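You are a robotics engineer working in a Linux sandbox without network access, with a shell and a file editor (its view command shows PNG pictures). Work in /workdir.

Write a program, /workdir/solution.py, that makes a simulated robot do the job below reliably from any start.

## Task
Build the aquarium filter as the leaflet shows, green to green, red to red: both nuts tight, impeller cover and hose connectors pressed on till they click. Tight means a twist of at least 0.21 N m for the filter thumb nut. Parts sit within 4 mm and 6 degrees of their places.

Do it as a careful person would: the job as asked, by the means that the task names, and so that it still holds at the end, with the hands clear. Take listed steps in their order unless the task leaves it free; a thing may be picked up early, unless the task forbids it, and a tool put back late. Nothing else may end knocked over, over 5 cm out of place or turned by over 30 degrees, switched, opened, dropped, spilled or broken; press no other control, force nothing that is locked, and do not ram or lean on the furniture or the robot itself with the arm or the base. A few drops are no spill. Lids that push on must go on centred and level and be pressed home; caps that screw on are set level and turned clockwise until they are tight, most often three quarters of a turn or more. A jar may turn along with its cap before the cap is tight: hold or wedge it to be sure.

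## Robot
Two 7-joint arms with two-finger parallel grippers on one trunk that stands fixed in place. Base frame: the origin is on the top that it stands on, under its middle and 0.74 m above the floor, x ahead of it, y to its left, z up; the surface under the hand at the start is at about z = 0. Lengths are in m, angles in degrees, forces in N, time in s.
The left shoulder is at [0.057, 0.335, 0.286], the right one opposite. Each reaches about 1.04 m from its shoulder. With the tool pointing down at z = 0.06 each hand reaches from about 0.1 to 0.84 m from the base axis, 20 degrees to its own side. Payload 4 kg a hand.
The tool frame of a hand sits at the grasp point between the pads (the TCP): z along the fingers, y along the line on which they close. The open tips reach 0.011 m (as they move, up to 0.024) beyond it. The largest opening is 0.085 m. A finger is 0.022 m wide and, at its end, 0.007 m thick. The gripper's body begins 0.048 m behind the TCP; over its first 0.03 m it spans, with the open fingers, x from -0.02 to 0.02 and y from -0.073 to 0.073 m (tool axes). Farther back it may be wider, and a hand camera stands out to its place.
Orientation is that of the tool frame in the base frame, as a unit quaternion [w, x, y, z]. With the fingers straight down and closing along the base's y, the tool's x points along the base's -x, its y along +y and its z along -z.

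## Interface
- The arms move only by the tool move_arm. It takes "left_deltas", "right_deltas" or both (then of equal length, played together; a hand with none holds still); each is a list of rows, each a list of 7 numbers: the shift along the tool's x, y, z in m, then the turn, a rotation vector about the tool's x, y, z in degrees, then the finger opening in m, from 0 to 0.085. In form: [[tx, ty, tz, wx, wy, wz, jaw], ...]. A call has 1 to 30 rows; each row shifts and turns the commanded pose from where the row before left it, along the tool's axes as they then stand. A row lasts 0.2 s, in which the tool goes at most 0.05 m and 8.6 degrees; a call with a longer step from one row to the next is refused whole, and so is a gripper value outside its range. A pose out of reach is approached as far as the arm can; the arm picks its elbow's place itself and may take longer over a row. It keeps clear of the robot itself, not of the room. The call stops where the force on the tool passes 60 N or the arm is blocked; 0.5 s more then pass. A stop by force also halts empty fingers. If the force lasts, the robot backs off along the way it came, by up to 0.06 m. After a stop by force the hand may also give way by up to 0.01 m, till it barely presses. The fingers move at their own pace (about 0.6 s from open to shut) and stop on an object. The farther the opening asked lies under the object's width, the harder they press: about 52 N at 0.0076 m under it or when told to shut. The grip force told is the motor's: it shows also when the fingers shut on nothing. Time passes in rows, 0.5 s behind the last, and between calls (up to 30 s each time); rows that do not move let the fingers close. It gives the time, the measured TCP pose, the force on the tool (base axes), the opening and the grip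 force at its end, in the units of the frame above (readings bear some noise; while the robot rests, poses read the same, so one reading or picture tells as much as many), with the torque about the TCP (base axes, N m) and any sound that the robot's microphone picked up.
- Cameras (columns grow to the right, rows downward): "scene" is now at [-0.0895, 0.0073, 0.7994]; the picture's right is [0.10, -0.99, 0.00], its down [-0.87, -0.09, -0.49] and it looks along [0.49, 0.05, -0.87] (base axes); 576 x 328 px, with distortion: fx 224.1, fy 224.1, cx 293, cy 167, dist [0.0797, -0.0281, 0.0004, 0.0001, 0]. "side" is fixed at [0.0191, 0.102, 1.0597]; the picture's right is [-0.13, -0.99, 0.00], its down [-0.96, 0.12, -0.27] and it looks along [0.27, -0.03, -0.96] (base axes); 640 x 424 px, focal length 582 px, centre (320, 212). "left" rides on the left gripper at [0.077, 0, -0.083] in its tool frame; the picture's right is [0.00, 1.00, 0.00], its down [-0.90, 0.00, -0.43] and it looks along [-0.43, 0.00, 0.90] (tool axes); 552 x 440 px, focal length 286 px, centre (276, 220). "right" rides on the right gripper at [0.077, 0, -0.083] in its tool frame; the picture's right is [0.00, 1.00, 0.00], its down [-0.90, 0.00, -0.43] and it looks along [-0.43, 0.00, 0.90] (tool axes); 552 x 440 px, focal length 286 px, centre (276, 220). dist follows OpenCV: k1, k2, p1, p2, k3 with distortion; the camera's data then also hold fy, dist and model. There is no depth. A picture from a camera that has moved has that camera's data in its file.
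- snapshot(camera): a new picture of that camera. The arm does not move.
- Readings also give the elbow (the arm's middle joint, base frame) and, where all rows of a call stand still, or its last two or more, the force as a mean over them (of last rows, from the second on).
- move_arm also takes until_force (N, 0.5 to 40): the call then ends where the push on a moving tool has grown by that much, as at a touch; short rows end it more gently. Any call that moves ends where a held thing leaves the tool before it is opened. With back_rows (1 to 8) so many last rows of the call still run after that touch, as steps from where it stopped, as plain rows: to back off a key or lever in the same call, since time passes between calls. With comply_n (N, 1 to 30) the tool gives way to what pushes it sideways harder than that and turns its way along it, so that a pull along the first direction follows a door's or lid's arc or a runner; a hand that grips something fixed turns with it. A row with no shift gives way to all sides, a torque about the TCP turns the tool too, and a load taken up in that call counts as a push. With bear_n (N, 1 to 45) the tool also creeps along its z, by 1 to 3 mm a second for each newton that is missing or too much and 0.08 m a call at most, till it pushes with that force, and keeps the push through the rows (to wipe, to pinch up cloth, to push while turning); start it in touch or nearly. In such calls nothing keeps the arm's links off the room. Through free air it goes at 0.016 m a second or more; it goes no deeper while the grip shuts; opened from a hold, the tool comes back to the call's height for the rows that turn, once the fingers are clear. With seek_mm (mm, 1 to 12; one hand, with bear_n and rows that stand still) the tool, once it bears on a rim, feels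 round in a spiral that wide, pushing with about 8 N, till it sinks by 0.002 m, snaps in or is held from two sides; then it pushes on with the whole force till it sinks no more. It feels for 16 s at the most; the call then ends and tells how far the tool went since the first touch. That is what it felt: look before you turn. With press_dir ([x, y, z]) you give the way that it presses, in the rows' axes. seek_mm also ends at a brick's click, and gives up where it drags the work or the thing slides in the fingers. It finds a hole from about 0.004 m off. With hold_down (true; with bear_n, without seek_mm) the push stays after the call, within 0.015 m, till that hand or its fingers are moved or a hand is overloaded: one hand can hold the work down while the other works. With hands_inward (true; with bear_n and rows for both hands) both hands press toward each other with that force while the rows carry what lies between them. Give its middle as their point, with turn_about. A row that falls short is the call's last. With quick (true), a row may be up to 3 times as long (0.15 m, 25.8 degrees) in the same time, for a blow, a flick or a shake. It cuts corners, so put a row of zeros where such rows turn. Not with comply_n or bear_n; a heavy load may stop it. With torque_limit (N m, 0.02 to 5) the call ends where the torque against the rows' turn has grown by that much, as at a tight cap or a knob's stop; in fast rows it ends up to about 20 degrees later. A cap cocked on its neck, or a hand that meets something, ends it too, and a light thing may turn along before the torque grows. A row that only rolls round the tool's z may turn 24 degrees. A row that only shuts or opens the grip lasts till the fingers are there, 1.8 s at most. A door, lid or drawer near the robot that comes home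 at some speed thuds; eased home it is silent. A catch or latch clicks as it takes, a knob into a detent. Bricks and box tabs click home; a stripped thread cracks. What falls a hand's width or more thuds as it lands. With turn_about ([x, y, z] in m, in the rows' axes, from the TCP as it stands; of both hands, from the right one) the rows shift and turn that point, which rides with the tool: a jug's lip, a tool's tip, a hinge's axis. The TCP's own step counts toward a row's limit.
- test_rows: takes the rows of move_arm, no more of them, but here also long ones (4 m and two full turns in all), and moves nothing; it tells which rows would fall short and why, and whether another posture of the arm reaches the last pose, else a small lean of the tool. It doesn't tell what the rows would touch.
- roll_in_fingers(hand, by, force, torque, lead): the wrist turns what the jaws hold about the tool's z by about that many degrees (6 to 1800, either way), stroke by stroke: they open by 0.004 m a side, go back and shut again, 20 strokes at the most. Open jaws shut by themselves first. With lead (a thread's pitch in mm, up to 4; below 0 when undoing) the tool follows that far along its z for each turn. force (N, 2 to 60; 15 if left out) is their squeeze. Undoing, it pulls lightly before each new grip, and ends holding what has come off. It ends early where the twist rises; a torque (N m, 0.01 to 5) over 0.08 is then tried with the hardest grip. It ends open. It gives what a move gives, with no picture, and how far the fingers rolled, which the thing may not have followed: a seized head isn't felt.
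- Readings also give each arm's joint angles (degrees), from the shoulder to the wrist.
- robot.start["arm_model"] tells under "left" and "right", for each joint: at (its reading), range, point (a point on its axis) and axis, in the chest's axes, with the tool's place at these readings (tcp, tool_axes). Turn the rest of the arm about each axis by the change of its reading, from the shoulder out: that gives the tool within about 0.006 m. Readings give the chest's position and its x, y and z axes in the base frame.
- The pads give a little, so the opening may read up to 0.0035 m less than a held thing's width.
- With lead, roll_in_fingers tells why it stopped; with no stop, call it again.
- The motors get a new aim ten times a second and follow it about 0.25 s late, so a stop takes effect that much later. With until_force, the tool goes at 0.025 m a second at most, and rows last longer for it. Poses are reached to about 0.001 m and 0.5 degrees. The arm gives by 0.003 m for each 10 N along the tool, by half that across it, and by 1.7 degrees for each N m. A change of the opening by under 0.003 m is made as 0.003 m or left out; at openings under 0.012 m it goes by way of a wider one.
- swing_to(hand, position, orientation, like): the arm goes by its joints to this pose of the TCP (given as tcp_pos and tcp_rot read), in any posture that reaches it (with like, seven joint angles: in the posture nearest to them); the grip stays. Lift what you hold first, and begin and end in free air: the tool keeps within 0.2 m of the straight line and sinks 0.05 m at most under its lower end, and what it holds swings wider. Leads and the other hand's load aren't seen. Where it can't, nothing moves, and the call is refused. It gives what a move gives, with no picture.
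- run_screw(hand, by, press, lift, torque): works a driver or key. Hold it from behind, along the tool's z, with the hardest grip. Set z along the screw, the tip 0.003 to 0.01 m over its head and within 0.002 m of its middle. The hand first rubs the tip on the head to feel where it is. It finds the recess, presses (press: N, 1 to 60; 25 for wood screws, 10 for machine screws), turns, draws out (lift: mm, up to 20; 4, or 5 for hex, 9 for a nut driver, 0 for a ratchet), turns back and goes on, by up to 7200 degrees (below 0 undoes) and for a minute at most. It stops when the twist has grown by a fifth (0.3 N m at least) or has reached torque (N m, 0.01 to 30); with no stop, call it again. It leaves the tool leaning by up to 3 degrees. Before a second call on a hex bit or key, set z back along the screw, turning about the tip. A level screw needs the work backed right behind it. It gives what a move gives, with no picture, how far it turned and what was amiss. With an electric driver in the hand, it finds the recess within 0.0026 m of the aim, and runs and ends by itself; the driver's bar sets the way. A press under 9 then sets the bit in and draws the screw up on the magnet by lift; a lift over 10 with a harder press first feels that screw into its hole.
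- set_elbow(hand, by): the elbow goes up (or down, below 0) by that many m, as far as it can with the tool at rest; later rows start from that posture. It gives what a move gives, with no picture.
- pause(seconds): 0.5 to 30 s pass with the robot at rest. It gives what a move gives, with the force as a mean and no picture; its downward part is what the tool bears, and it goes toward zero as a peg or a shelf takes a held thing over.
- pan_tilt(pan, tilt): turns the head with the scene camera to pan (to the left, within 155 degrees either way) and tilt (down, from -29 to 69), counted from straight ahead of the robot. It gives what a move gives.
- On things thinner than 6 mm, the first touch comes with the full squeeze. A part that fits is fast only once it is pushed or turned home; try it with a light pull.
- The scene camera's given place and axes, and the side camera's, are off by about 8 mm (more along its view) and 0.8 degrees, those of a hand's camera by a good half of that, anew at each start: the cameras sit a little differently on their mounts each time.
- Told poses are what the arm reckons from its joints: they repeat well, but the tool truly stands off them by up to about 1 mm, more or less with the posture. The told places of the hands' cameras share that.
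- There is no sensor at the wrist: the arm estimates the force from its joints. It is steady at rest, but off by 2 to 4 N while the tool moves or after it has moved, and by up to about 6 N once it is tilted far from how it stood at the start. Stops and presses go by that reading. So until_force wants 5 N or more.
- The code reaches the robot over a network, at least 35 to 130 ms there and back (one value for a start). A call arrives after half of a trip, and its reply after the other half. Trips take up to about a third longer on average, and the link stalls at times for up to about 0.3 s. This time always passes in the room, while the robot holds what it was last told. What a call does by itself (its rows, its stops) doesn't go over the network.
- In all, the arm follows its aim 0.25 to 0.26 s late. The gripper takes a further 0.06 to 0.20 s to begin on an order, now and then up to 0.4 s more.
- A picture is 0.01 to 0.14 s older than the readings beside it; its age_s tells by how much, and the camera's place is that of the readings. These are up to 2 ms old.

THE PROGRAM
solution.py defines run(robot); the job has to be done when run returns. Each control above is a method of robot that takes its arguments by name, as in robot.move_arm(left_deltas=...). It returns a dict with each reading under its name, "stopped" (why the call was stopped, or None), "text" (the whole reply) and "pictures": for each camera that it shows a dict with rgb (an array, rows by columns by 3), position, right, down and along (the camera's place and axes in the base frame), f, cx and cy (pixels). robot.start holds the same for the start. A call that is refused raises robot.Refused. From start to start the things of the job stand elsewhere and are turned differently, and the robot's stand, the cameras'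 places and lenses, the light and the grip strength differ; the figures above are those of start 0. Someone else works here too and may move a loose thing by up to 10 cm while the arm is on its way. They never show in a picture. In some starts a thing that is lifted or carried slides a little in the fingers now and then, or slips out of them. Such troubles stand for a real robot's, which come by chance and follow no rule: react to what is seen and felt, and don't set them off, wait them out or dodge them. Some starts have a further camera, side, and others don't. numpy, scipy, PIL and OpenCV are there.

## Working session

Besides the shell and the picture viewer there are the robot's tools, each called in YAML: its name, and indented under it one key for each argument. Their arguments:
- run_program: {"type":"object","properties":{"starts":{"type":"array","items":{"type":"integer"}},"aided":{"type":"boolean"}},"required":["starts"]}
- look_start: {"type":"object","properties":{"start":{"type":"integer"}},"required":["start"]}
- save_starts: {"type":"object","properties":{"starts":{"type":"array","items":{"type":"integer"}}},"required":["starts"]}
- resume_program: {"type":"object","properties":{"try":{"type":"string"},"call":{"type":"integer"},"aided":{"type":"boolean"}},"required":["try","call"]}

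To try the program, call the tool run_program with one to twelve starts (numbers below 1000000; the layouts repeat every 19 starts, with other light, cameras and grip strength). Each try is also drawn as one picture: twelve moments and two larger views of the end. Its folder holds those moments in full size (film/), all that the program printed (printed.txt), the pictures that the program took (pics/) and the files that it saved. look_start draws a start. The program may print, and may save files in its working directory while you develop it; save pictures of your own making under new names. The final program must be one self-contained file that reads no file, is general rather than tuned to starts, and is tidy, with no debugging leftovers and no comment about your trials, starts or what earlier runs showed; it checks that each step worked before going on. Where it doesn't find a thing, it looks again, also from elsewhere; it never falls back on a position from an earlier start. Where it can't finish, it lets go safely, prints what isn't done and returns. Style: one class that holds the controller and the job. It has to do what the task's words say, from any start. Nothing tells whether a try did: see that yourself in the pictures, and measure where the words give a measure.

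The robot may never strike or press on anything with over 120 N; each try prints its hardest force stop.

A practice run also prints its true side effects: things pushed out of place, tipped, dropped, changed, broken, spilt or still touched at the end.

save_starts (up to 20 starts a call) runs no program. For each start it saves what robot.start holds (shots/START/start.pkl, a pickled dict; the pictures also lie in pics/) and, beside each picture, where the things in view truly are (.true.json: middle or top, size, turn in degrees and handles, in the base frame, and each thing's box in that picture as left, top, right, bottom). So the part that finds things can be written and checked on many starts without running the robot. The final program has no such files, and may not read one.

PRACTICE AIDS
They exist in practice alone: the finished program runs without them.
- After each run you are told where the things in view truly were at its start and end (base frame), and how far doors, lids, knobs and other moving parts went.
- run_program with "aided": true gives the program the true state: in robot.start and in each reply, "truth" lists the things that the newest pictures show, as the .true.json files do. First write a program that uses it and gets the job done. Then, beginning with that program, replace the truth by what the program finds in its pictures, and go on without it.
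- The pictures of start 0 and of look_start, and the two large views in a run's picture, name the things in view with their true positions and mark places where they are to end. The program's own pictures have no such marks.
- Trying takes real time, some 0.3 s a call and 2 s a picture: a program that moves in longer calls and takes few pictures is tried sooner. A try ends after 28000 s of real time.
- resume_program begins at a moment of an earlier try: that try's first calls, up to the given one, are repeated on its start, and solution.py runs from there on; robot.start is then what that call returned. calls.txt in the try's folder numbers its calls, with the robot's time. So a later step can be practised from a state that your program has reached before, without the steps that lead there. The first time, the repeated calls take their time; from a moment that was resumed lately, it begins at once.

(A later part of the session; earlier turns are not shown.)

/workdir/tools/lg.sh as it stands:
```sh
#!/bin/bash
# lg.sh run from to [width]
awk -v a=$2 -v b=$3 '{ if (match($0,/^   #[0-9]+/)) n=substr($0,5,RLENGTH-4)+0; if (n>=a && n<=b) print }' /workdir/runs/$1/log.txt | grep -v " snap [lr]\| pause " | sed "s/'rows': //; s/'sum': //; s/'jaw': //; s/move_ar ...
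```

run_program:
  starts: [39,40,42,43,44,47,50,53,55,56,57,79]
  aided: true

```text
start 39: the program ran to its end; ended at 1867 s after 763 calls; force stops 0; side effects: none; picture: runs/015_start39/film.png
truly, at the start (base frame, m): filter case middle [0.291, 0.065, 0.06], turned -89.0 degrees; filter impeller middle [0.207, -0.013, 0.022], turned 136.0 degrees; filter grid middle [0.263, 0.361, 0.05], turned -81.0 degrees; filter grid middle [0.27, 0.317, 0.05], turned -81.0 degrees; black filter foam middle [0.406, 0.393, 0.045], turned 120.0 degrees; blue filter foam middle [0.398, 0.157, 0.045], turned 81.0 degrees; carbon cartridge middle [0.11, 0.106, 0.045], turned 48.0 degrees; filter lid middle [0.429, -0.032, 0.028], turned -95.0 degrees; impeller cover middle [0.322, -0.132, 0.017], turned 176.0 degrees; filter thumb nut middle [0.115, -0.02, 0.009], turned 50.0 degrees; filter thumb nut middle [0.387, -0.227, 0.009], turned 167.0 degrees; green hose connector middle [0.053, -0.151, 0.011], turned -51.0 degrees; red hose connector middle [0.112, -0.081, 0.011], turned -179.0 degrees; aquarium filter leaflet middle [0.633, 0.017, 0.133], turned -87.0 degrees; fountain crown middle [0.385, 0.468, 0.01], turned -90.0 degrees; small fountain tier middle [0.405, 0.56, 0.017], turned -90.0 degrees
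truly, at the end (base frame, m): filter case middle [0.291, 0.065, 0.06], turned -90.0 degrees; filter impeller middle [0.291, -0.006, 0.054], turned 30.0 degrees; filter grid middle [0.292, 0.117, 0.051], turned -91.0 degrees; filter grid middle [0.291, 0.064, 0.051], turned -90.0 degrees; black filter foam middle [0.291, 0.144, 0.051], turned 90.0 degrees; blue filter foam middle [0.291, 0.092, 0.051], turned 90.0 degrees; carbon cartridge middle [0.291, 0.041, 0.051], turned 90.0 degrees; filter lid middle [0.292, 0.064, 0.098], turned -90.0 degrees; impeller cover middle [0.291, -0.006, 0.077], turned 178.0 degrees; filter thumb nut middle [0.291, -0.045, 0.115], turned -51.0 degrees; filter thumb nut middle [0.291, 0.175, 0.114], turned 124.0 degrees; green hose connector middle [0.053, -0.151, 0.011], turned -51.0 degrees; red hose connector middle [0.277, -0.171, 0.024], turned 39.0 degrees; aquarium filter leaflet middle [0.633, 0.017, 0.133], turned -87.0 degrees
Stopped: the red connector is not where it was. Not fitted: red connector, green connector.
9 setbacks

start 40: the program ran to its end; ended at 2445 s after 1053 calls; force stops 0; side effects: none; picture: runs/015_start40/film.png
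truly, at the start (base frame, m): filter case middle [0.059, -0.687, 0.06], turned 64.0 degrees; filter impeller middle [0.227, -0.084, 0.022], turned 83.0 degrees; filter grid middle [0.112, -0.142, 0.05], turned -78.0 degrees; filter grid middle [0.122, -0.186, 0.05], turned -78.0 degrees; black filter foam middle [0.329, -0.08, 0.045], turned -89.0 degrees; blue filter foam middle [0.505, -0.119, 0.045], turned 104.0 degrees; carbon cartridge middle [0.37, -0.295, 0.045], turned 76.0 degrees; filter lid middle [0.397, -0.518, 0.028], turned -94.0 degrees; impeller cover middle [0.176, -0.503, 0.017], turned 56.0 degrees; filter thumb nut middle [0.307, -0.602, 0.009], turned 50.0 degrees; filter thumb nut middle [0.247, -0.677, 0.009], turned -49.0 degrees; green hose connector middle [0.186, -0.413, 0.011], turned 161.0 degrees; red hose connector middle [0.433, -0.691, 0.011], turned -32.0 degrees; fountain crown middle [0.335, 0.018, 0.01], turned -90.0 degrees; small fountain tier middle [0.355, 0.11, 0.017], turned -90.0 degrees; fountain tower middle [0.37, 0.22, 0.077], turned -90.0 degrees
truly, at the end (base frame, m): filter case middle [0.06, -0.687, 0.06], turned 63.0 degrees; filter impeller middle [0.092, -0.624, 0.054], turned -57.0 degrees; filter grid middle [0.037, -0.734, 0.051], turned -117.0 degrees; filter grid middle [0.061, -0.686, 0.051], turned 63.0 degrees; black filter foam middle [0.025, -0.757, 0.051], turned 63.0 degrees; blue filter foam middle [0.049, -0.709, 0.051], turned -117.0 degrees; carbon cartridge middle [0.071, -0.667, 0.051], turned -117.0 degrees; filter lid middle [0.061, -0.687, 0.098], turned 63.0 degrees; impeller cover middle [0.092, -0.624, 0.077], turned -2.0 degrees; filter thumb nut middle [0.11, -0.589, 0.114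], turned 64.0 degrees; filter thumb nut middle [0.01, -0.785, 0.115], turned 145.0 degrees; green hose connector middle [0.034, -0.739, 0.131], turned -22.0 degrees; red hose connector middle [0.087, -0.635, 0.13], turned -153.0 degrees; fountain basin middle [0.275, 0.575, 0.019], turned -90.0 degrees
10 setbacks

start 42: the simulator could not run this start; take another

start 43: the program ran to its end; ended at 1528 s after 651 calls; force stops 0; side effects: none; picture: runs/015_start43/film.png
truly, at the start (base frame, m): filter case middle [0.192, -0.03, 0.06], turned -82.0 degrees; filter impeller middle [0.021, 0.163, 0.022], turned -97.0 degrees; filter grid middle [0.219, 0.234, 0.05], turned -106.0 degrees; filter grid middle [0.206, 0.191, 0.05], turned -106.0 degrees; black filter foam middle [0.397, 0.201, 0.045], turned 109.0 degrees; blue filter foam middle [0.298, 0.34, 0.045], turned 121.0 degrees; carbon cartridge middle [0.321, 0.033, 0.045], turned -97.0 degrees; filter lid middle [0.352, -0.132, 0.028], turned -89.0 degrees; impeller cover middle [0.073, -0.12, 0.017], turned 110.0 degrees; filter thumb nut middle [0.175, -0.225, 0.009], turned 77.0 degrees; filter thumb nut middle [0.286, -0.303, 0.009], turned -136.0 degrees; green hose connector middle [0.064, -0.232, 0.011], turned -13.0 degrees; red hose connector middle [0.223, -0.317, 0.011], turned 170.0 degrees; aquarium filter leaflet middle [0.533, -0.06, 0.133], turned -88.0 degrees; mailer leaflet middle [0.761, -0.07, 0.133], turned 90.0 degrees
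truly, at the end (base frame, m): filter case middle [0.192, -0.029, 0.06], turned -83.0 degrees; filter impeller middle [0.2, -0.099, 0.054], turned -143.0 degrees; filter grid middle [0.186, 0.023, 0.051], turned -83.0 degrees; filter grid middle [0.192, -0.03, 0.051], turned -83.0 degrees; black filter foam middle [0.182, 0.049, 0.051], turned -83.0 degrees; blue filter foam middle [0.189, -0.005, 0.051], turned 97.0 degrees; carbon cartridge middle [0.195, -0.053, 0.051], turned -83.0 degrees; filter lid middle [0.192, -0.029, 0.098], turned -83.0 degrees; impeller cover middle [0.2, -0.099, 0.077], turned 58.0 degrees; filter thumb nut middle [0.205, -0.138, 0.114], turned 35.0 degrees; filter thumb nut middle [0.178, 0.08, 0.114], turned -144.0 degrees; green hose connector middle [0.185, 0.028, 0.131], turned -12.0 degrees; red hose connector middle [0.199, -0.088, 0.131], turned -16.0 degrees; drip stand middle [0.205, 0.186, 0.013], turned -106.0 degrees; aquarium filter leaflet middle [0.533, -0.06, 0.133], turned -88.0 degrees
3 setbacks

start 44: the simulator could not run this start; take another

start 47: the simulator could not run this start; take another

start 50: the simulator could not run this start; take another

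start 53: the program ran to its end; ended at 2531 s after 975 calls; force stops 0; side effects: af red on the floor; picture: runs/015_start53/film.png
truly, at the start (base frame, m): filter case middle [0.249, -0.022, 0.06], turned -96.0 degrees; filter impeller middle [0.192, 0.27, 0.022], turned -84.0 degrees; filter grid middle [0.308, 0.29, 0.05], turned -109.0 degrees; filter grid middle [0.294, 0.247, 0.05], turned -109.0 degrees; black filter foam middle [0.415, 0.231, 0.045], turned -35.0 degrees; blue filter foam middle [0.423, 0.123, 0.045], turned 146.0 degrees; carbon cartridge middle [0.132, -0.089, 0.045], turned -116.0 degrees; filter lid middle [0.398, -0.064, 0.028], turned -103.0 degrees; impeller cover middle [0.118, 0.133, 0.017], turned 0.0 degrees; filter thumb nut middle [0.382, -0.351, 0.009], turned 123.0 degrees; filter thumb nut middle [0.273, -0.251, 0.009], turned 164.0 degrees; green hose connector middle [0.104, -0.228, 0.011], turned 36.0 degrees; red hose connector middle [0.444, -0.236, 0.011], turned 54.0 degrees; aquarium filter leaflet middle [0.585, 0.057, 0.133], turned -89.0 degrees
truly, at the end (base frame, m): filter case middle [0.248, -0.022, 0.06], turned -96.0 degrees; filter impeller middle [0.241, -0.092, 0.054], turned 24.0 degrees; filter grid middle [0.254, 0.03, 0.051], turned -96.0 degrees; filter grid middle [0.248, -0.023, 0.051], turned -96.0 degrees; black filter foam middle [0.257, 0.057, 0.051], turned -96.0 degrees; blue filter foam middle [0.251, 0.003, 0.051], turned 84.0 degrees; carbon cartridge middle [0.245, -0.046, 0.051], turned -96.0 degrees; filter lid middle [0.249, -0.022, 0.098], turned -96.0 degrees; impeller cover middle [0.241, -0.092, 0.077], turned -36.0 degrees; filter thumb nut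 middle [0.237, -0.131, 0.115], turned 107.0 degrees; filter thumb nut middle [0.26, 0.087, 0.114], turned -168.0 degrees; green hose connector middle [0.104, -0.228, 0.011], turned 36.0 degrees; red hose connector middle [0.719, -1.095, -0.729], turned 42.0 degrees
Stopped: the red connector is not to be found. Not fitted: red connector, green connector.
9 setbacks

start 55: the program ran to its end; ended at 1753 s after 742 calls; force stops 0; side effects: none; picture: runs/015_start55/film.png
truly, at the start (base frame, m): filter case middle [0.242, 0.049, 0.06], turned -4.0 degrees; filter impeller middle [0.361, 0.139, 0.022], turned -48.0 degrees; filter grid middle [0.202, 0.273, 0.05], turned -91.0 degrees; filter grid middle [0.202, 0.228, 0.05], turned -91.0 degrees; black filter foam middle [0.442, 0.214, 0.045], turned 115.0 degrees; blue filter foam middle [0.271, -0.098, 0.045], turned -90.0 degrees; carbon cartridge middle [0.191, -0.183, 0.045], turned -103.0 degrees; filter lid middle [0.46, -0.192, 0.028], turned -89.0 degrees; impeller cover middle [0.167, -0.251, 0.017], turned -15.0 degrees; filter thumb nut middle [0.27, -0.275, 0.009], turned 14.0 degrees; filter thumb nut middle [0.266, -0.352, 0.009], turned -159.0 degrees; green hose connector middle [0.177, -0.043, 0.011], turned -41.0 degrees; red hose connector middle [0.304, -0.198, 0.011], turned 175.0 degrees; aquarium filter leaflet middle [0.629, 0.009, 0.133], turned -92.0 degrees
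truly, at the end (base frame, m): filter case middle [0.276, 0.029, 0.06], turned -5.0 degrees; filter impeller middle [0.346, 0.023, 0.054], turned -65.0 degrees; filter grid middle [0.277, 0.029, 0.051], turned 175.0 degrees; filter grid middle [0.223, 0.033, 0.051], turned 176.0 degrees; black filter foam middle [0.197, 0.035, 0.051], turned 176.0 degrees; blue filter foam middle [0.251, 0.031, 0.051], turned -5.0 degrees; carbon cartridge middle [0.3, 0.027, 0.051], turned -5.0 degrees; filter lid middle [0.276, 0.029, 0.098], turned -5.0 degrees; impeller cover middle [0.346, 0.023, 0.077], turned -104.0 degrees; filter thumb nut middle [0.166, 0.037, 0.114], turned -39.0 degrees; filter thumb nut middle [0.385, 0.02, 0.114], turned -180.0 degrees; green hose connector middle [0.176, -0.044, 0.011], turned -79.0 degrees; red hose connector middle [0.334, 0.024, 0.13], turned 28.0 degrees; aquarium filter leaflet middle [0.629, 0.009, 0.133], turned -92.0 degrees; drip stand middle [0.202, 0.223, 0.013], turned -91.0 degrees; fountain motor base middle [0.32, 0.72, 0.051], turned -90.0 degrees
Stopped: there is no place to set the green connector down. Not fitted: green connector.
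14 setbacks

start 56: the simulator could not run this start; take another

start 57: the program ran to its end; ended at 1788 s after 911 calls; force stops 0; side effects: none; picture: runs/015_start57/film.png
truly, at the start (base frame, m): filter case middle [0.309, 0.07, 0.06], turned -89.0 degrees; filter impeller middle [0.166, 0.185, 0.022], turned 175.0 degrees; filter grid middle [0.282, 0.359, 0.05], turned -102.0 degrees; filter grid middle [0.273, 0.315, 0.05], turned -102.0 degrees; black filter foam middle [0.45, 0.264, 0.045], turned -62.0 degrees; blue filter foam middle [0.441, 0.169, 0.045], turned -152.0 degrees; carbon cartridge middle [0.456, 0.374, 0.045], turned 159.0 degrees; filter lid middle [0.44, -0.038, 0.028], turned 100.0 degrees; impeller cover middle [0.247, -0.113, 0.017], turned -145.0 degrees; filter thumb nut middle [0.228, -0.203, 0.009], turned 85.0 degrees; filter thumb nut middle [0.262, -0.269, 0.009], turned -164.0 degrees; green hose connector middle [0.367, -0.205, 0.011], turned -158.0 degrees; red hose connector middle [0.211, -0.326, 0.011], turned -21.0 degrees; aquarium filter leaflet middle [0.623, 0.018, 0.133], turned -91.0 degrees; drip stand middle [0.272, 0.311, 0.013], turned -102.0 degrees; fountain crown middle [0.385, 0.468, 0.01], turned -90.0 degrees
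truly, at the end (base frame, m): filter case middle [0.31, 0.072, 0.06], turned -89.0 degrees; filter impeller middle [0.31, 0.001, 0.054], turned -150.0 degrees; filter grid middle [0.31, 0.07, 0.051], turned -89.0 degrees; filter grid middle [0.308, 0.124, 0.051], turned -89.0 degrees; black filter foam middle [0.309, 0.15, 0.051], turned -89.0 degrees; blue filter foam middle [0.309, 0.097, 0.051], turned 91.0 degrees; carbon cartridge middle [0.31, 0.047, 0.051], turned 90.0 degrees; filter lid middle [0.309, 0.071, 0.098], turned -90.0 degrees; impeller cover middle [0.31, 0.001, 0.077], turned -116.0 degrees; filter thumb nut middle [0.309, 0.182, 0.114], turned -148.0 degrees; filter thumb nut middle [0.311, -0.038, 0.114], turned -115.0 degrees; green hose connector middle [0.367, -0.207, 0.011], turned -120.0 degrees; red hose connector middle [0.218, -0.289, 0.024], turned -31.0 degrees
Stopped: the left hand finds no way. Not fitted: red connector, green connector.
13 setbacks

start 79: the program ran to its end; ended at 872 s after 448 calls; force stops 1, the hardest at 60 N; side effects: af lid is still touched; picture: runs/015_start79/film.png
truly, at the start (base frame, m): filter case middle [0.221, 0.061, 0.06], turned -26.0 degrees; filter impeller middle [0.485, 0.313, 0.022], turned 89.0 degrees; filter grid middle [0.221, 0.334, 0.05], turned -84.0 degrees; filter grid middle [0.226, 0.289, 0.05], turned -84.0 degrees; black filter foam middle [0.38, 0.303, 0.045], turned -95.0 degrees; blue filter foam middle [0.358, 0.196, 0.045], turned -100.0 degrees; carbon cartridge middle [0.477, 0.144, 0.045], turned 28.0 degrees; filter lid middle [0.453, -0.074, 0.028], turned -84.0 degrees; impeller cover middle [0.19, -0.099, 0.017], turned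 43.0 degrees; filter thumb nut middle [0.267, -0.111, 0.009], turned 93.0 degrees; filter thumb nut middle [0.318, -0.092, 0.009], turned -2.0 degrees; green hose connector middle [0.157, -0.223, 0.011], turned 59.0 degrees; red hose connector middle [0.355, -0.318, 0.011], turned -43.0 degrees; aquarium filter leaflet middle [0.641, 0.057, 0.133], turned -91.0 degrees; fountain crown middle [0.385, 0.468, 0.01], turned -90.0 degrees; drip stand middle [0.227, 0.285, 0.013], turned -84.0 degrees
truly, at the end (base frame, m): filter case middle [0.221, 0.061, 0.06], turned -26.0 degrees; filter impeller middle [0.284, 0.029, 0.054], turned 94.0 degrees; filter grid middle [0.173, 0.085, 0.051], turned -26.0 degrees; filter grid middle [0.222, 0.061, 0.051], turned -27.0 degrees; black filter foam middle [0.15, 0.097, 0.051], turned -26.0 degrees; blue filter foam middle [0.198, 0.072, 0.051], turned 153.0 degrees; carbon cartridge middle [0.243, 0.05, 0.051], turned -26.0 degrees; filter lid middle [0.224, 0.072, 0.124], turned 37.0 degrees; impeller cover middle [0.284, 0.03, 0.077], turned 48.0 degrees; filter thumb nut middle [0.267, -0.111, 0.009], turned 93.0 degrees; filter thumb nut middle [0.318, -0.092, 0.009], turned -2.0 degrees; green hose connector middle [0.157, -0.223, 0.011], turned 59.0 degrees; red hose connector middle [0.355, -0.318, 0.011], turned -43.0 degrees; drip stand middle [0.227, 0.284, 0.013], turned -84.0 degrees; fountain tower middle [0.42, 0.67, 0.077], turned -90.0 degrees; fountain motor base middle [0.32, 0.82, 0.051], turned -90.0 degrees
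Stopped: the case is not where it was. Not fitted: lid, nut, nut, red connector, green connector.
The hand could not be cleared: stopped in row 3 (right hand): the force on the tool passed its limit at 60 N (the readings are from after the stop); the commanded pose is now the measured one.
9 setbacks
```

```bash
cd /workdir; ls -d runs/015*; ls runs/015_start42 2>/dev/null; for s in 39 40 43 53 55 57 79; do echo "== $s"; grep "SETBACK\|=====" runs/015_start$s/log.txt | sed 's/===== //; s/SETBACK /   !/' | tr '\n' ' ' | cut -c1-1500; echo; done
```

```text
runs/015_start39
runs/015_start40
runs/015_start42
runs/015_start43
runs/015_start44
runs/015_start47
runs/015_start50
runs/015_start53
runs/015_start55
runs/015_start56
runs/015_start57
runs/015_start79
log.txt
pics
printed.txt
solution.py
== 39
survey #2 make_room #58 impeller #58 cover #88 grid #120 grid #155 carbon cartridge #187 blue foam #220 black foam #254 lid #287 nut #319 nut #376 red connector #408    !#474 the red connector is askew in the fingers    !#510 the red connector is askew in the fingers    !#545 the red connector is askew in the fingers    !#586 the red connector is askew in the fingers    !#629 the red connector is askew in the fingers    !#672 the red connector is askew in the fingers    !#716 the red connector is askew in the fingers    !#743 the red connector is not where it was    !#762 the red connector is not where it was 

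== 40
survey #2 make_room #58 impeller #58 cover #90    !#98 the cover is not where it was grid #167 grid #198 carbon cartridge #231 blue foam #264    !#277 stopped in row 3 (left hand): the held thing left the tool; the commanded pose is now the measured one    !#351 stopped in row 3 (right hand): the held thing left the tool; the commanded pose is now the measured one black foam #397 lid #433 nut #467 nut #499 red connector #618 green connector #701    !#777 the green connector is askew in the fingers    !#819 the green connector is askew in the fingers    !#859 the green connector is askew in the fingers    !#901 the green connector is askew in the fingers    !#944 the green connector is askew in the fingers    !#990 the green connector catches on the rim    !#999 the green connector is askew in the fingers 

== 43
survey #2 make_room #58 impeller #58 cover #89 grid #123 grid #157 carbon cartridge #189 blue foam #222 black foam #254    !#257 the right hand finds no way    !#259 the right hand finds no way lid #293 nut #327 nut #360 red connector #393    !#476 the red connector is askew in the fingers green connector #556 

== 53
survey #2 make_room #58 impeller #58 cover #91 grid #124 grid #157 carbon cartridge #189 blue foam #223 black foam #258 lid #291 nut #323 nut #356 red connector #389    !#437 the red connector is askew in the fingers    !#485 stopped in row 2 (right hand): the held thing left the tool; the commanded pose is now the measured one    !#554 the red connector is not to be found    !#624 the red connector is not to be found    !#694 the red connector is not to be found    !#764 the red connector is not to be found    !#834 the red connector is not to be found    !#904 the red connector is not to be found    !#974 the red connector is not to be found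 

== 55
survey #2 make_room #58 impeller #76 cover #108 grid #140 grid #175 carbon cartridge #208 blue foam #241 black foam #273 lid #305 nut #337    !#377 stopped (left hand): the held thing left the tool; the commanded pose is now the measured one nut #422 red connector #457    !#485 stopped (left hand): the held thing left the tool; the commanded pose is now the measured one    !#555 stopped (right hand): the held thing left the tool; the commanded pose is now the measured one    !#631 the red connector is askew in the fingers    !#665 the red connector is askew in the fingers green connector #725    !#725 there is no place to set the green connector down    !#727 there is no place to set the green connector down    !#729 there is no place to set the green connector down    !#731 there is no place to set the green connector down    !#733 there is no place to set the green connector down    !#735 there is no place to set the green connector down    !#737 there is no place to set the green connector down    !#739 there is no place to set the green connector down    !#741 there is no place to set the green connector down 

== 57
survey #2 make_room #58 impeller #58 cover #91 grid #124 grid #156 carbon cartridge #189 blue foam #224 black foam #256 lid #290    !#305 stopped in row 4 (left hand): the held thing left the tool; the commanded pose is now the measured one    !#334 the lid is out of the fingers nut #385    !#683 the left hand finds no way nut #740    !#804 stopped (left hand): the held thing left the tool; the commanded pose is now the measured one red connector #849    !#894 the left hand finds no way    !#896 the left hand finds no way    !#898 the left hand finds no way    !#900 the left hand finds no way    !#902 the left hand finds no way    !#904 the left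 hand finds no way    !#906 the left hand finds no way    !#908 the left hand finds no way    !#910 the left hand finds no way 

== 79
survey #2 make_room #58 impeller #58 cover #88 grid #120 grid #152 carbon cartridge #184 blue foam #216 black foam #251 lid #285    !#305 the case is not where it was    !#322 the case is not where it was    !#339 the case is not where it was    !#359 the case is not where it was    !#377 the case is not where it was    !#394 the case is not where it was    !#411 the case is not where it was    !#428 the case is not where it was    !#445 the case is not where it was 
```

```bash
cd /workdir && for s in 42 44 47 50 56; do echo "== $s"; ls -la --time-style=full-iso runs/015_start$s | awk '{print $5,$7,$9}' | tr '\n' ';'; echo; ls runs/015_start$s/pics | wc -l; cat runs/015_start$s/printed.txt; grep "SETBACK\|=====" runs/015_start$s/log.txt | sed 's/===== //; s/SETBACK /   !/' | tr '\n' ' ' | cut -c1-900; echo; tail -3 runs/015_start$s/log.txt | cut -c1-250; done; for s in 39 40 43 53 55 57 79; do ls -la --time-style=full-iso runs/015_start$s/log.txt runs/015_start$s/solution.py| awk '{print $7}' | tr '\n' ' '; echo; done; df -h /workdir | tail -1; du -sh runs
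```

```text
== 42
  ;4096 22:00:06.724579697 .;4096 22:00:30.776580712 ..;20480 22:21:53.692634823 .link;48218 22:21:53.320634808 log.txt;4096 22:11:21.607428344 pics;0 22:00:06.348579682 printed.txt;86513 22:00:06.057583274 solution.py;
100
survey #2 make_room #58 impeller #58    !#72 the impeller is askew in the fingers    !#273 stopped (right hand): the held thing left the tool; the commanded pose is now the measured one    !#313 stopped (right hand): the held thing left the tool; the commanded pose is now the measured one 

   #371 swing_to right {'position': [0.043, 0.036, 0.563]} REFUSED it found no way there; nothing moved
   #372 swing_to right {'position': [0.092, 0.135, 0.2]} REFUSED it found no way there; nothing moved
   #373 t588 swing_to r {'position': [0.195, 0.114, 0.312]} -> [194.6, 114.3, 310.8] F [-1.4, 1.0, -1.4] M [-0.16, -0.24, 0.06] gap 28.4 28N   
== 44
  ;4096 22:00:07.892579747 .;4096 22:00:30.776580712 ..;20480 22:11:44.578257574 .link;56718 22:21:53.604634819 log.txt;4096 22:11:44.571257909 pics;0 22:00:07.493347161 printed.txt;86513 22:00:07.161690894 solution.py;
148
survey #2 make_room #58 impeller #58 cover #89 grid #122 grid #157 carbon cartridge #189 blue foam #222 black foam #256    !#273 stopped (left hand): the held thing left the tool; the commanded pose is now the measured one lid #344 

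track case score 0.64 fill 0.99 n 300 (0.29 0.13 -0.41 | -0.00 0.03 -0.01) [297.4 -17.3 0.2 yaw -96.7 tilt 0.2] ERR -0.5 -0.4 0.2 tilt 0/0
confirm black foam  off [ 1.5  1.7 -0.6] leeway 0.0035 tilt 0.3 ERR -0.8 0.3 -0.5 tilt 0/180
===== lid #344
== 47
  ;4096 21:59:38.440578504 .;4096 22:00:30.776580712 ..;20480 22:21:53.749107667 .link;59883 22:12:03.648609936 log.txt;4096 22:11:28.659962189 pics;0 21:59:38.063105041 printed.txt;86513 21:59:37.765419958 solution.py;
146
survey #2 make_room #58 impeller #58 cover #88 grid #149 grid #182 carbon cartridge #214 blue foam #247 black foam #279 lid #316 nut #349 

   #353 t624 move_arm l {'rows': 2, 'sum': [0.2, 0.2, -40.0, 0.0, 0.0, 0.0], 'jaw': 45.0} -> [299.2, -121.6, 239.9] F [-0.4, -0.1, -0.8] M [0.05, 0.0, -0.12] gap 45.1 0N   
   #354 swing_to left {'position': [0.146, -0.129, 0.24]} REFUSED it found no way there; nothing moved
   #355 swing_to left {'position': [0.146, -0.129, 0.24]} REFUSED it found no way there; nothing moved
== 50
  ;4096 22:00:31.476580741 .;4096 22:00:30.776580712 ..;20480 22:21:53.704634824 .link;52254 22:21:53.424634812 log.txt;4096 22:11:42.539407226 pics;0 22:00:31.071582575 printed.txt;86513 22:00:30.781064727 solution.py;
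138
survey #2 make_room #58 impeller #58 cover #89 grid #120 grid #155 carbon cartridge #187 blue foam #220 black foam #254 lid #287 

   at (-0.23 0.53 55.01 | 0.06 -0.02 -0.10)
   #313 t576 move_arm r {'until_force': 6, 'rows': 13, 'sum': [0.0, -0.0, 12.0, 0.0, 0.0, 0.0], 'jaw': 36.0} -> [208.6, 22.7, 172.5] F [0.8, 0.0, -0.9] M [0.06, 0.19, 0.0] gap 44.1 38N   
   at (-0.35 0.57 43.81 | 0.16 0.05 -0.10)
== 56
  ;4096 22:00:29.300580650 .;4096 22:00:30.776580712 ..;20480 22:11:44.336068561 .link;54987 22:21:53.688634823 log.txt;4096 22:11:44.335244251 pics;0 22:00:28.915698293 printed.txt;86513 22:00:28.605093131 solution.py;
138
survey #2 make_room #58 impeller #58 cover #88 grid #122 grid #157 carbon cartridge #189 blue foam #222 black foam #256 lid #290 

   #325 snap right
track case score 0.81 fill 0.88 n 174 (0.12 0.01 0.44 | -0.02 0.00 -0.11) [279.9 -29.9 -0.6 yaw -82.3 tilt 0.1] ERR -0.0 0.1 -0.6 tilt 0/0
confirm lid  off [-0.2 -0.1  1.1] leeway 0.007 tilt 0.2 ERR -1.1 0.3 0.2 tilt 0/0
22:41:16.168683855 21:59:40.629765266 
22:53:20.604714410 22:00:07.535861691 
22:40:24.784681687 21:59:40.462754217 
22:48:38.704702520 22:00:30.553561765 
22:43:15.152688873 22:00:27.418094722 
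22:41:40.348684874 22:00:04.319537581 
22:26:47.968647235 21:59:37.762763296 
/dev/vda        252G  3.3G   78G   5% /
1.8G	runs
```

```bash
cd /workdir && free -m; nproc; dmesg 2>/dev/null | tail -5; for s in 39 40 43 53 55 57 79; do echo $s $(grep -o "cpu [0-9]*" runs/015_start$s/log.txt | cut -c5- | tr '\n' ' ') pics $(ls runs/015_start$s/pics/*.png | wc -l); done; ps aux | grep -c python
```

```text
               total        used        free      shared  buff/cache   available
Mem:            3984         348        3456          13         407        3636
Swap:              0           0           0
2
39 31 35 39 43 48 52 56 61 71 72 106 114 115 117 119 122 126 130 134 138 144 146 pics 153
40 31 36 42 43 45 49 53 61 68 108 113 117 122 126 129 134 134 142 143 144 153 154 160 164 170 174 179 185 195 pics 194
43 31 35 38 43 48 52 56 60 63 69 74 110 115 116 119 124 132 133 135 pics 115
53 33 37 41 45 49 54 60 65 72 112 118 119 123 pics 248
55 43 46 50 53 58 62 67 71 76 119 120 123 126 129 135 137 141 144 147 149 pics 135
57 32 36 38 43 47 52 56 61 70 124 129 131 134 135 139 140 140 143 146 149 150 151 153 154 155 157 158 159 pics 121
79 31 35 38 42 46 50 55 60 pics 109
2
```

```bash
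cd /workdir && tools/lg.sh 015_start39 408 512 210 | grep -v "jaw\|^ at"
```

```text
 #408 t1042 r {1, [0.2, 0.1, -30.0], 85.0} -> [291.2, 175.3, 196.5] F [-1.2, -1.6, -0.5] gap 85.1 0N 
===== red connector #408
pick red connector left lean 100 fits False cost 2.3 cpu 114
 #409 t1048 r {1, [0.0, 0.0, -3.6], 85.0} -> [291.3, 175.1, 199.8] F [-1.3, -1.7, -0.8] gap 85.1 0N 
 #410 t1049 r {2, [0.3, 0.1, -40.0], 85.0} -> [290.8, 174.7, 240.0] F [-0.5, -0.6, -1.2] gap 85.1 0N 
 #411 t1056 swing_to r {[0.25, -0.7, 0.42]} -> [250.1, -700.3, 420.1] F [-1.0, -0.9, -0.8] gap 85.1 0N 
 #412 t1063 swing_to l {[0.124, -0.083, 0.2]} -> [123.4, -82.5, 199.9] F [1.0, 0.4, 0.7] gap 85.1 0N 
 #413 t1065 l {3, [1.7, 0.0, 100.2, -0.0, -0.0, -0.0], 41.6} -> [123.6, -83.0, 100.0] F [0.4, 1.3, 0.3] gap 41.4 0N 
track red connector score 0.66 fill 0.86 n 109 (-0.48 -0.44 1.17 | 0.33 1.61 0.05) [135.9 -82.1 16.1 yaw 0.8 tilt 100.6] ERR 0.4 -1.3 0.6 tilt 101/101
 #416 t1067 l {2, [-1.2, -0.5, 45.1, 0.0, 1.6, 0.3], 41.6} -> [122.3, -82.3, 54.4] F [-0.2, -0.2, -1.3] gap 41.4 0N 
track red connector score 0.65 fill 0.81 n 138 (-0.33 -0.50 -0.20 | -1.01 1.08 -0.12) [136.1 -81.6 16.4 yaw 1.4 tilt 101.7] ERR 0.6 -1.3 0.5 tilt 102/101
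 #419 t1070 l {1, [-0.2, -0.3, 2.9, -0.1, 1.1, -1.0], 41.6} -> [122.2, -81.9, 51.3] F [-1.4, 1.2, -1.2] gap 41.4 0N 
 #420 t1072 l {'until_force': 8, 6, [-0.7, -0.0, 22.0], 41.6} -> [122.2, -81.9, 30.0] F [-0.4, 0.1, -0.2] gap 41.4 0N 
 #421 t1074 l {1, [0.0, 0.0, 0.0], 19.6} -> [122.2, -81.9, 29.9] F [-0.3, 0.2, -0.2] gap 23.7 16N 
 #422 t1075 l {3, [0.9, 0.0, -30.0], 19.6} -> [121.9, -81.5, 59.6] F [-0.1, -0.1, -2.1] gap 23.7 16N 
load red connector score 0.66 fill 0.61 n 124 tries 1 change (-0.13 0.06 -0.27 | 0.02 0.21 0.30) ERR 0.3 -0.9 0.7 tilt 102/101
set down [160.0 -133.6 15.8 yaw -90.0 tilt 101.0]
 #425 t1078 l {5, [4.2, 0.1, -140.1], 19.6} -> [122.1, -81.5, 199.9] F [-0.6, 1.0, -0.2] gap 23.7 16N 
 #426 t1084 swing_to l {[0.16, -0.12, 0.2]} -> [160.1, -119.7, 199.8] F [0.6, 0.1, -1.0] gap 23.7 16N 
 #427 t1086 l {4, [-1.8, -0.1, 130.9, -0.0, 0.0, -0.0], 19.6} -> [159.8, -120.2, 69.7] F [0.7, -0.2, 0.4] gap 23.7 16N 
load red connector score 0.68 fill 0.87 n 124 tries 1 change (-0.18 -0.06 0.40 | 0.01 -0.18 0.21) ERR -0.0 -0.6 -0.4 tilt 101/100
 #430 t1089 l {4, [-0.3, 0.0, 34.6, -0.0, 0.2, -0.2], 19.6} -> [159.7, -119.9, 35.0] F [0.3, -0.2, 0.2] gap 23.7 16N 
 #431 t1092 l {'until_force': 6, 9, [-0.2, -0.0, 9.0], 19.6} -> [159.7, -119.6, 29.8] F [0.5, -0.9, 0.0] gap 23.7 16N STOP row 9 (left hand): force 
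 TRUTH #432 red hose connector now [0.161, -0.109, 0.011] 50.0 101 was [0.112, -0.081, 0.011]
 #432 t1093 l {1, [0.0, 0.0, 0.0], 30.7} -> [159.6, -119.5, 29.8] F [0.3, -0.9, -0.4] gap 30.3 0N 
 #433 t1094 l {3, [0.5, 0.0, -30.0], 30.7} -> [159.8, -120.2, 60.4] F [0.4, -0.9, -1.7] gap 30.3 0N 
 #434 t1095 l {1, [0.5, 0.0, -30.0], 85.0} -> [159.6, -120.4, 90.1] F [-0.4, 0.3, -1.2] gap 84.7 0N 
pick red connector right lean 60 fits False cost 2.5 cpu 115
 #435 t1098 l {4, [1.9, 0.1, -110.2], 85.0} -> [160.3, -120.2, 200.3] F [0.5, -0.3, -1.0] gap 84.7 0N 
 #436 t1105 swing_to l {[0.25, 0.7, 0.42]} -> [249.7, 700.0, 419.8] F [0.9, 0.6, 0.4] gap 84.7 0N 
 #437 t1112 swing_to r {[0.16, -0.108, 0.2]} -> [160.3, -108.3, 200.0] F [-0.2, -1.7, -2.5] gap 85.1 0N 
 #438 t1114 r {3, [67.9, -0.0, 78.1, 0.0, -0.0, 0.0], 41.6} -> [160.2, -108.4, 96.8] F [-1.1, -1.7, -0.2] gap 42.5 0N 
track red connector score 0.67 fill 0.97 n 146 (1.42 2.08 1.57 | 1.74 0.06 -0.32) [162.1 -131.7 16.9 yaw 91.7 tilt 100.9] ERR 0.4 0.8 1.3 tilt 101/101
 #441 t1116 r {2, [30.1, 1.3, 32.0, -1.1, 0.1, -1.3], 41.6} -> [161.2, -106.8, 52.9] F [-0.6, -1.1, -1.9] gap 42.5 0N 
track red connector score 0.64 fill 0.94 n 162 (0.27 0.26 0.45 | 0.13 -0.24 -0.02) [162.3 -131.2 17.1 yaw 91.8 tilt 101.2] ERR 0.6 1.3 1.4 tilt 101/101
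 #444 t1119 r {1, [2.3, 0.2, 1.9, -0.1, -0.2, -0.1], 41.6} -> [161.1, -106.0, 50.4] F [-1.1, -1.6, -1.0] gap 42.5 0N 
 #445 t1121 r {'until_force': 8, 6, [14.5, 0.0, 16.6], 41.6} -> [161.3, -106.1, 27.4] F [-1.8, -1.6, -0.8] gap 42.5 0N 
 #446 t1122 r {1, [0.0, 0.0, 0.0], 19.6} -> [161.2, -106.3, 27.4] F [-2.0, -1.4, -0.5] gap 23.7 20N 
 #447 t1124 r {3, [-19.8, -0.0, -22.6], 19.6} -> [161.2, -105.9, 57.4] F [-0.4, -1.5, -2.2] gap 23.7 20N 
load red connector score 0.54 fill 0.64 n 134 tries 2 change (3.26 -0.09 -3.51 | 0.00 1.71 0.08) ERR 0.2 6.3 1.7 tilt 100/101 BAD
set down [190.0 -170.0 0.0 yaw 0.0 tilt 0.0]
 #450 t1128 r {5, [-93.7, -0.1, -107.1], 19.6} -> [161.7, -106.4, 199.8] F [-1.1, -2.4, -1.5] gap 23.7 20N 
 #451 t1137 swing_to r {[0.204, -0.17, 0.2]} -> [204.2, -170.0, 199.6] F [-1.6, -2.2, -1.3] gap 23.7 20N 
 #452 t1139 r {5, [-120.6, -0.2, 74.5], 19.6} -> [203.5, -169.6, 57.9] F [-1.3, -2.2, -1.0] gap 23.7 20N 
load red connector score 0.56 fill 0.64 n 134 tries 1 change (-0.20 0.01 0.30 | 0.00 -0.02 0.02) ERR 2.9 -0.8 4.4 tilt 0/1 BAD
 #455 t1142 r {4, [-29.6, -0.1, 18.1, -0.0, 0.0, -0.0], 19.6} -> [203.7, -169.8, 23.8] F [-2.4, -2.8, 0.6] gap 23.7 20N 
 #456 t1143 r {'until_force': 6, 9, [-7.7, -0.0, 4.7], 19.6} -> [204.1, -169.6, 23.7] F [-2.6, -2.7, 0.5] gap 23.7 20N STOP row 4 (right hand): force 
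 TRUTH #457 red hose connector now [0.188, -0.17, 0.024] 9.0 0 was [0.161, -0.109, 0.011]
 #457 t1145 r {1, [0.0, 0.0, 0.0], 30.7} -> [204.1, -169.6, 23.7] F [-2.7, -2.9, -0.2] gap 31.1 0N 
 #458 t1146 r {3, [25.5, 0.0, -15.8], 30.7} -> [204.6, -169.6, 53.7] F [-1.6, -2.3, -1.5] gap 31.1 0N 
 #459 t1148 r {1, [25.5, 0.0, -15.8], 85.0} -> [204.4, -169.7, 84.2] F [-2.2, -2.0, -1.3] gap 85.1 0N 
pick red connector left lean 0 fits True cost 1.7 cpu 117
 #460 t1149 r {4, [99.0, 0.2, -61.1], 85.0} -> [204.2, -169.8, 200.9] F [-2.6, -2.6, -0.5] gap 85.1 0N 
 #461 t1157 swing_to r {[0.25, -0.7, 0.42]} -> [250.4, -700.4, 420.3] F [-0.2, -0.6, -0.8] gap 85.1 0N 
 #462 t1164 swing_to l {[0.19, -0.17, 0.2]} -> [189.9, -169.5, 199.6] F [0.0, 0.1, -0.3] gap 84.7 0N 
 #463 t1165 l {3, [0.0, 0.0, 79.5, -0.0, 0.0, -0.0], 33.0} -> [190.1, -169.9, 120.1] F [0.2, -1.3, -0.2] gap 33.7 0N 
track red connector score 0.51 fill 0.67 n 108 (-0.77 1.83 -0.05 | -0.00 -0.00 0.00) [188.1 -170.8 -0.1 yaw 90.0 tilt 0.0] ERR 0.1 -0.7 -0.1 tilt 0/0
 #466 t1168 l {2, [0.8, 1.8, 45.1, 0.0, -0.0, 0.0], 33.0} -> [188.0, -170.9, 75.2] F [1.5, -0.2, 0.2] gap 33.3 0N 
track red connector score 0.49 fill 0.68 n 139 (0.03 0.27 -0.12 | -0.00 -0.00 -0.00) [187.9 -170.7 -0.2 yaw 90.0 tilt 0.0] ERR -0.1 -0.7 -0.2 tilt 0/0
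 #469 t1171 l {1, [-0.0, 0.3, 3.1, 0.0, -0.0, 0.0], 33.0} -> [188.0, -170.8, 71.7] F [1.4, -0.1, 0.0] gap 33.3 0N 
 #470 t1173 l {'until_force': 8, 6, [0.0, 0.0, 22.0], 33.0} -> [187.9, -170.3, 50.2] F [1.7, 1.0, 0.2] gap 33.3 0N 
 #471 t1174 l {1, [0.0, 0.0, 0.0], 9.0} -> [187.9, -170.6, 50.4] F [1.7, 1.0, 0.2] gap 15.2 31N 
 #472 t1176 l {3, [-0.0, -0.0, -30.0], 9.0} -> [187.9, -170.4, 80.1] F [0.9, -0.4, -0.5] gap 15.2 31N 
load red connector score 0.42 fill 0.44 n 96 tries 2 change (1.04 0.03 -2.15 | -0.04 -1.14 -0.01) ERR 0.2 -2.0 1.3 tilt 1/0
SETBACK #474 the red connector is askew in the fingers
 #476 t1186 l {'until_force': 7, 30, [-0.0, -0.3, -116.2], 9.0} -> [187.9, -170.9, 197.3] F [0.0, 0.7, -1.8] gap 15.2 31N 
 #477 t1187 l {'until_force': 7, 1, [-0.0, -0.0, -3.9], 9.0} -> [187.6, -170.7, 201.2] F [0.2, 0.1, -2.3] gap 15.2 30N 
set down [190.0 -170.0 0.0 yaw 90.0 tilt 0.0]
 #478 t1188 swing_to l {[0.19, -0.17, 0.2]} -> [189.8, -170.3, 200.2] F [-0.6, 0.1, -1.4] gap 15.2 31N 
 #479 t1190 l {4, [0.0, 0.0, 109.5, -0.0, 0.0, -0.0], 9.0} -> [189.8, -169.5, 90.2] F [-1.2, 0.4, -0.5] gap 15.2 31N 
 #480 t1197 l {'until_force': 6, 30, [0.0, 0.0, 30.0], 9.0} -> [189.9, -170.0, 60.5] F [-0.5, -0.4, -0.1] gap 15.2 32N 
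 #481 t1200 l {'until_force': 6, 30, [0.0, 0.0, 30.0], 9.0} -> [189.7, -169.8, 50.1] F [-0.1, -1.5, 0.4] gap 15.2 31N STOP row 15 (left hand): force 
 #482 t1202 l {1, [0.0, 0.0, 0.0], 22.2} -> [189.7, -169.9, 50.1] F [-0.1, -1.6, 0.0] gap 21.8 0N 
 #483 t1203 l {3, [-0.0, -0.0, -30.0], 22.2} -> [189.7, -169.4, 80.8] F [-1.0, 0.7, -1.1] gap 21.8 0N 
 #484 t1204 l {1, [-0.0, -0.0, -30.0], 85.0} -> [189.9, -170.5, 110.7] F [-0.6, 0.1, -2.0] gap 84.7 0N 
 #485 t1206 l {3, [-0.0, -0.0, -89.9], 85.0} -> [189.7, -170.0, 201.1] F [0.2, 0.5, -0.9] gap 84.7 0N 
 #486 t1212 swing_to l {[0.15, -0.17, 0.32]} -> [150.3, -170.2, 319.9] F [-0.7, 0.0, -1.7] gap 84.7 0N 
 #489 t1223 swing_to l {[0.23, -0.17, 0.32]} -> [229.8, -169.9, 319.6] F [0.6, -0.8, -0.3] gap 84.7 0N 
 #492 t1230 swing_to l {[0.19, -0.21, 0.32]} -> [190.0, -209.8, 319.9] F [1.0, -1.0, -0.7] gap 84.7 0N 
 #495 t1241 swing_to l {[0.19, -0.13, 0.32]} -> [189.8, -129.7, 319.9] F [0.8, 0.6, -0.4] gap 84.7 0N 
stock 1s red connector [190.5 -170.7 0.0 yaw 0.0 tilt 0.0];
pick red connector left lean 0 fits True cost 2.2 cpu 119
 #498 t1253 swing_to l {[0.19, -0.171, 0.2]} -> [190.6, -170.7, 200.1] F [1.0, -0.2, 0.2] gap 84.7 0N 
 #499 t1255 l {3, [-0.0, 0.0, 79.5, -0.0, 0.0, -0.0], 33.0} -> [190.5, -170.8, 119.8] F [0.2, 0.3, 0.1] gap 33.3 0N 
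track red connector score 0.50 fill 0.65 n 107 (0.40 0.30 -0.13 | -0.00 -0.00 -0.00) [190.2 -170.3 -0.1 yaw 90.0 tilt 0.0] ERR 0.2 -1.3 -0.1 tilt 0/0
 #502 t1257 l {2, [-0.4, 0.3, 45.1, 0.0, -0.0, 0.0], 33.0} -> [190.3, -170.1, 76.0] F [0.1, 1.2, -0.8] gap 33.3 0N 
track red connector score 0.49 fill 0.63 n 138 (0.37 0.04 0.03 | -0.00 -0.00 -0.00) [190.2 -169.9 -0.1 yaw 90.0 tilt 0.0] ERR 0.2 -0.9 -0.1 tilt 0/0
 #505 t1260 l {1, [-0.4, 0.0, 3.0, 0.0, -0.0, 0.0], 33.0} -> [190.4, -169.1, 71.9] F [0.6, 1.2, -1.2] gap 33.3 0N 
 #506 t1262 l {'until_force': 8, 6, [0.0, 0.0, 22.0], 33.0} -> [190.2, -169.8, 49.6] F [-1.0, 0.8, -0.7] gap 33.3 0N 
 #507 t1263 l {1, [0.0, 0.0, 0.0], 9.0} -> [190.3, -169.9, 50.0] F [-1.0, 0.7, -0.7] gap 15.2 31N 
 #508 t1265 l {3, [-0.0, -0.0, -30.0], 9.0} -> [190.2, -169.6, 80.5] F [-2.3, 0.7, -1.1] gap 15.2 31N 
load red connector score 0.41 fill 0.42 n 98 tries 2 change (0.80 -0.02 -1.74 | -0.18 -0.54 0.00) ERR 0.3 -1.1 1.2 tilt 1/0
SETBACK #510 the red connector is askew in the fingers
 #512 t1275 l {'until_force': 7, 30, [-0.5, -0.2, -119.9], 9.0} -> [190.2, -170.0, 200.4] F [0.0, 1.1, -1.1] gap 15.2 31N 
set down [190.0 -170.0 0.0 yaw 90.0 tilt 0.0]
```

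```bash
cd /workdir/tools && CROP="(186,150,366,330)" python3 show.py 015_start39 4 2.4 468 -468 474 -474 449 -449 443 -443 015_start40 777 -777 015_start43 476 -476
```

```text
(no output)
```

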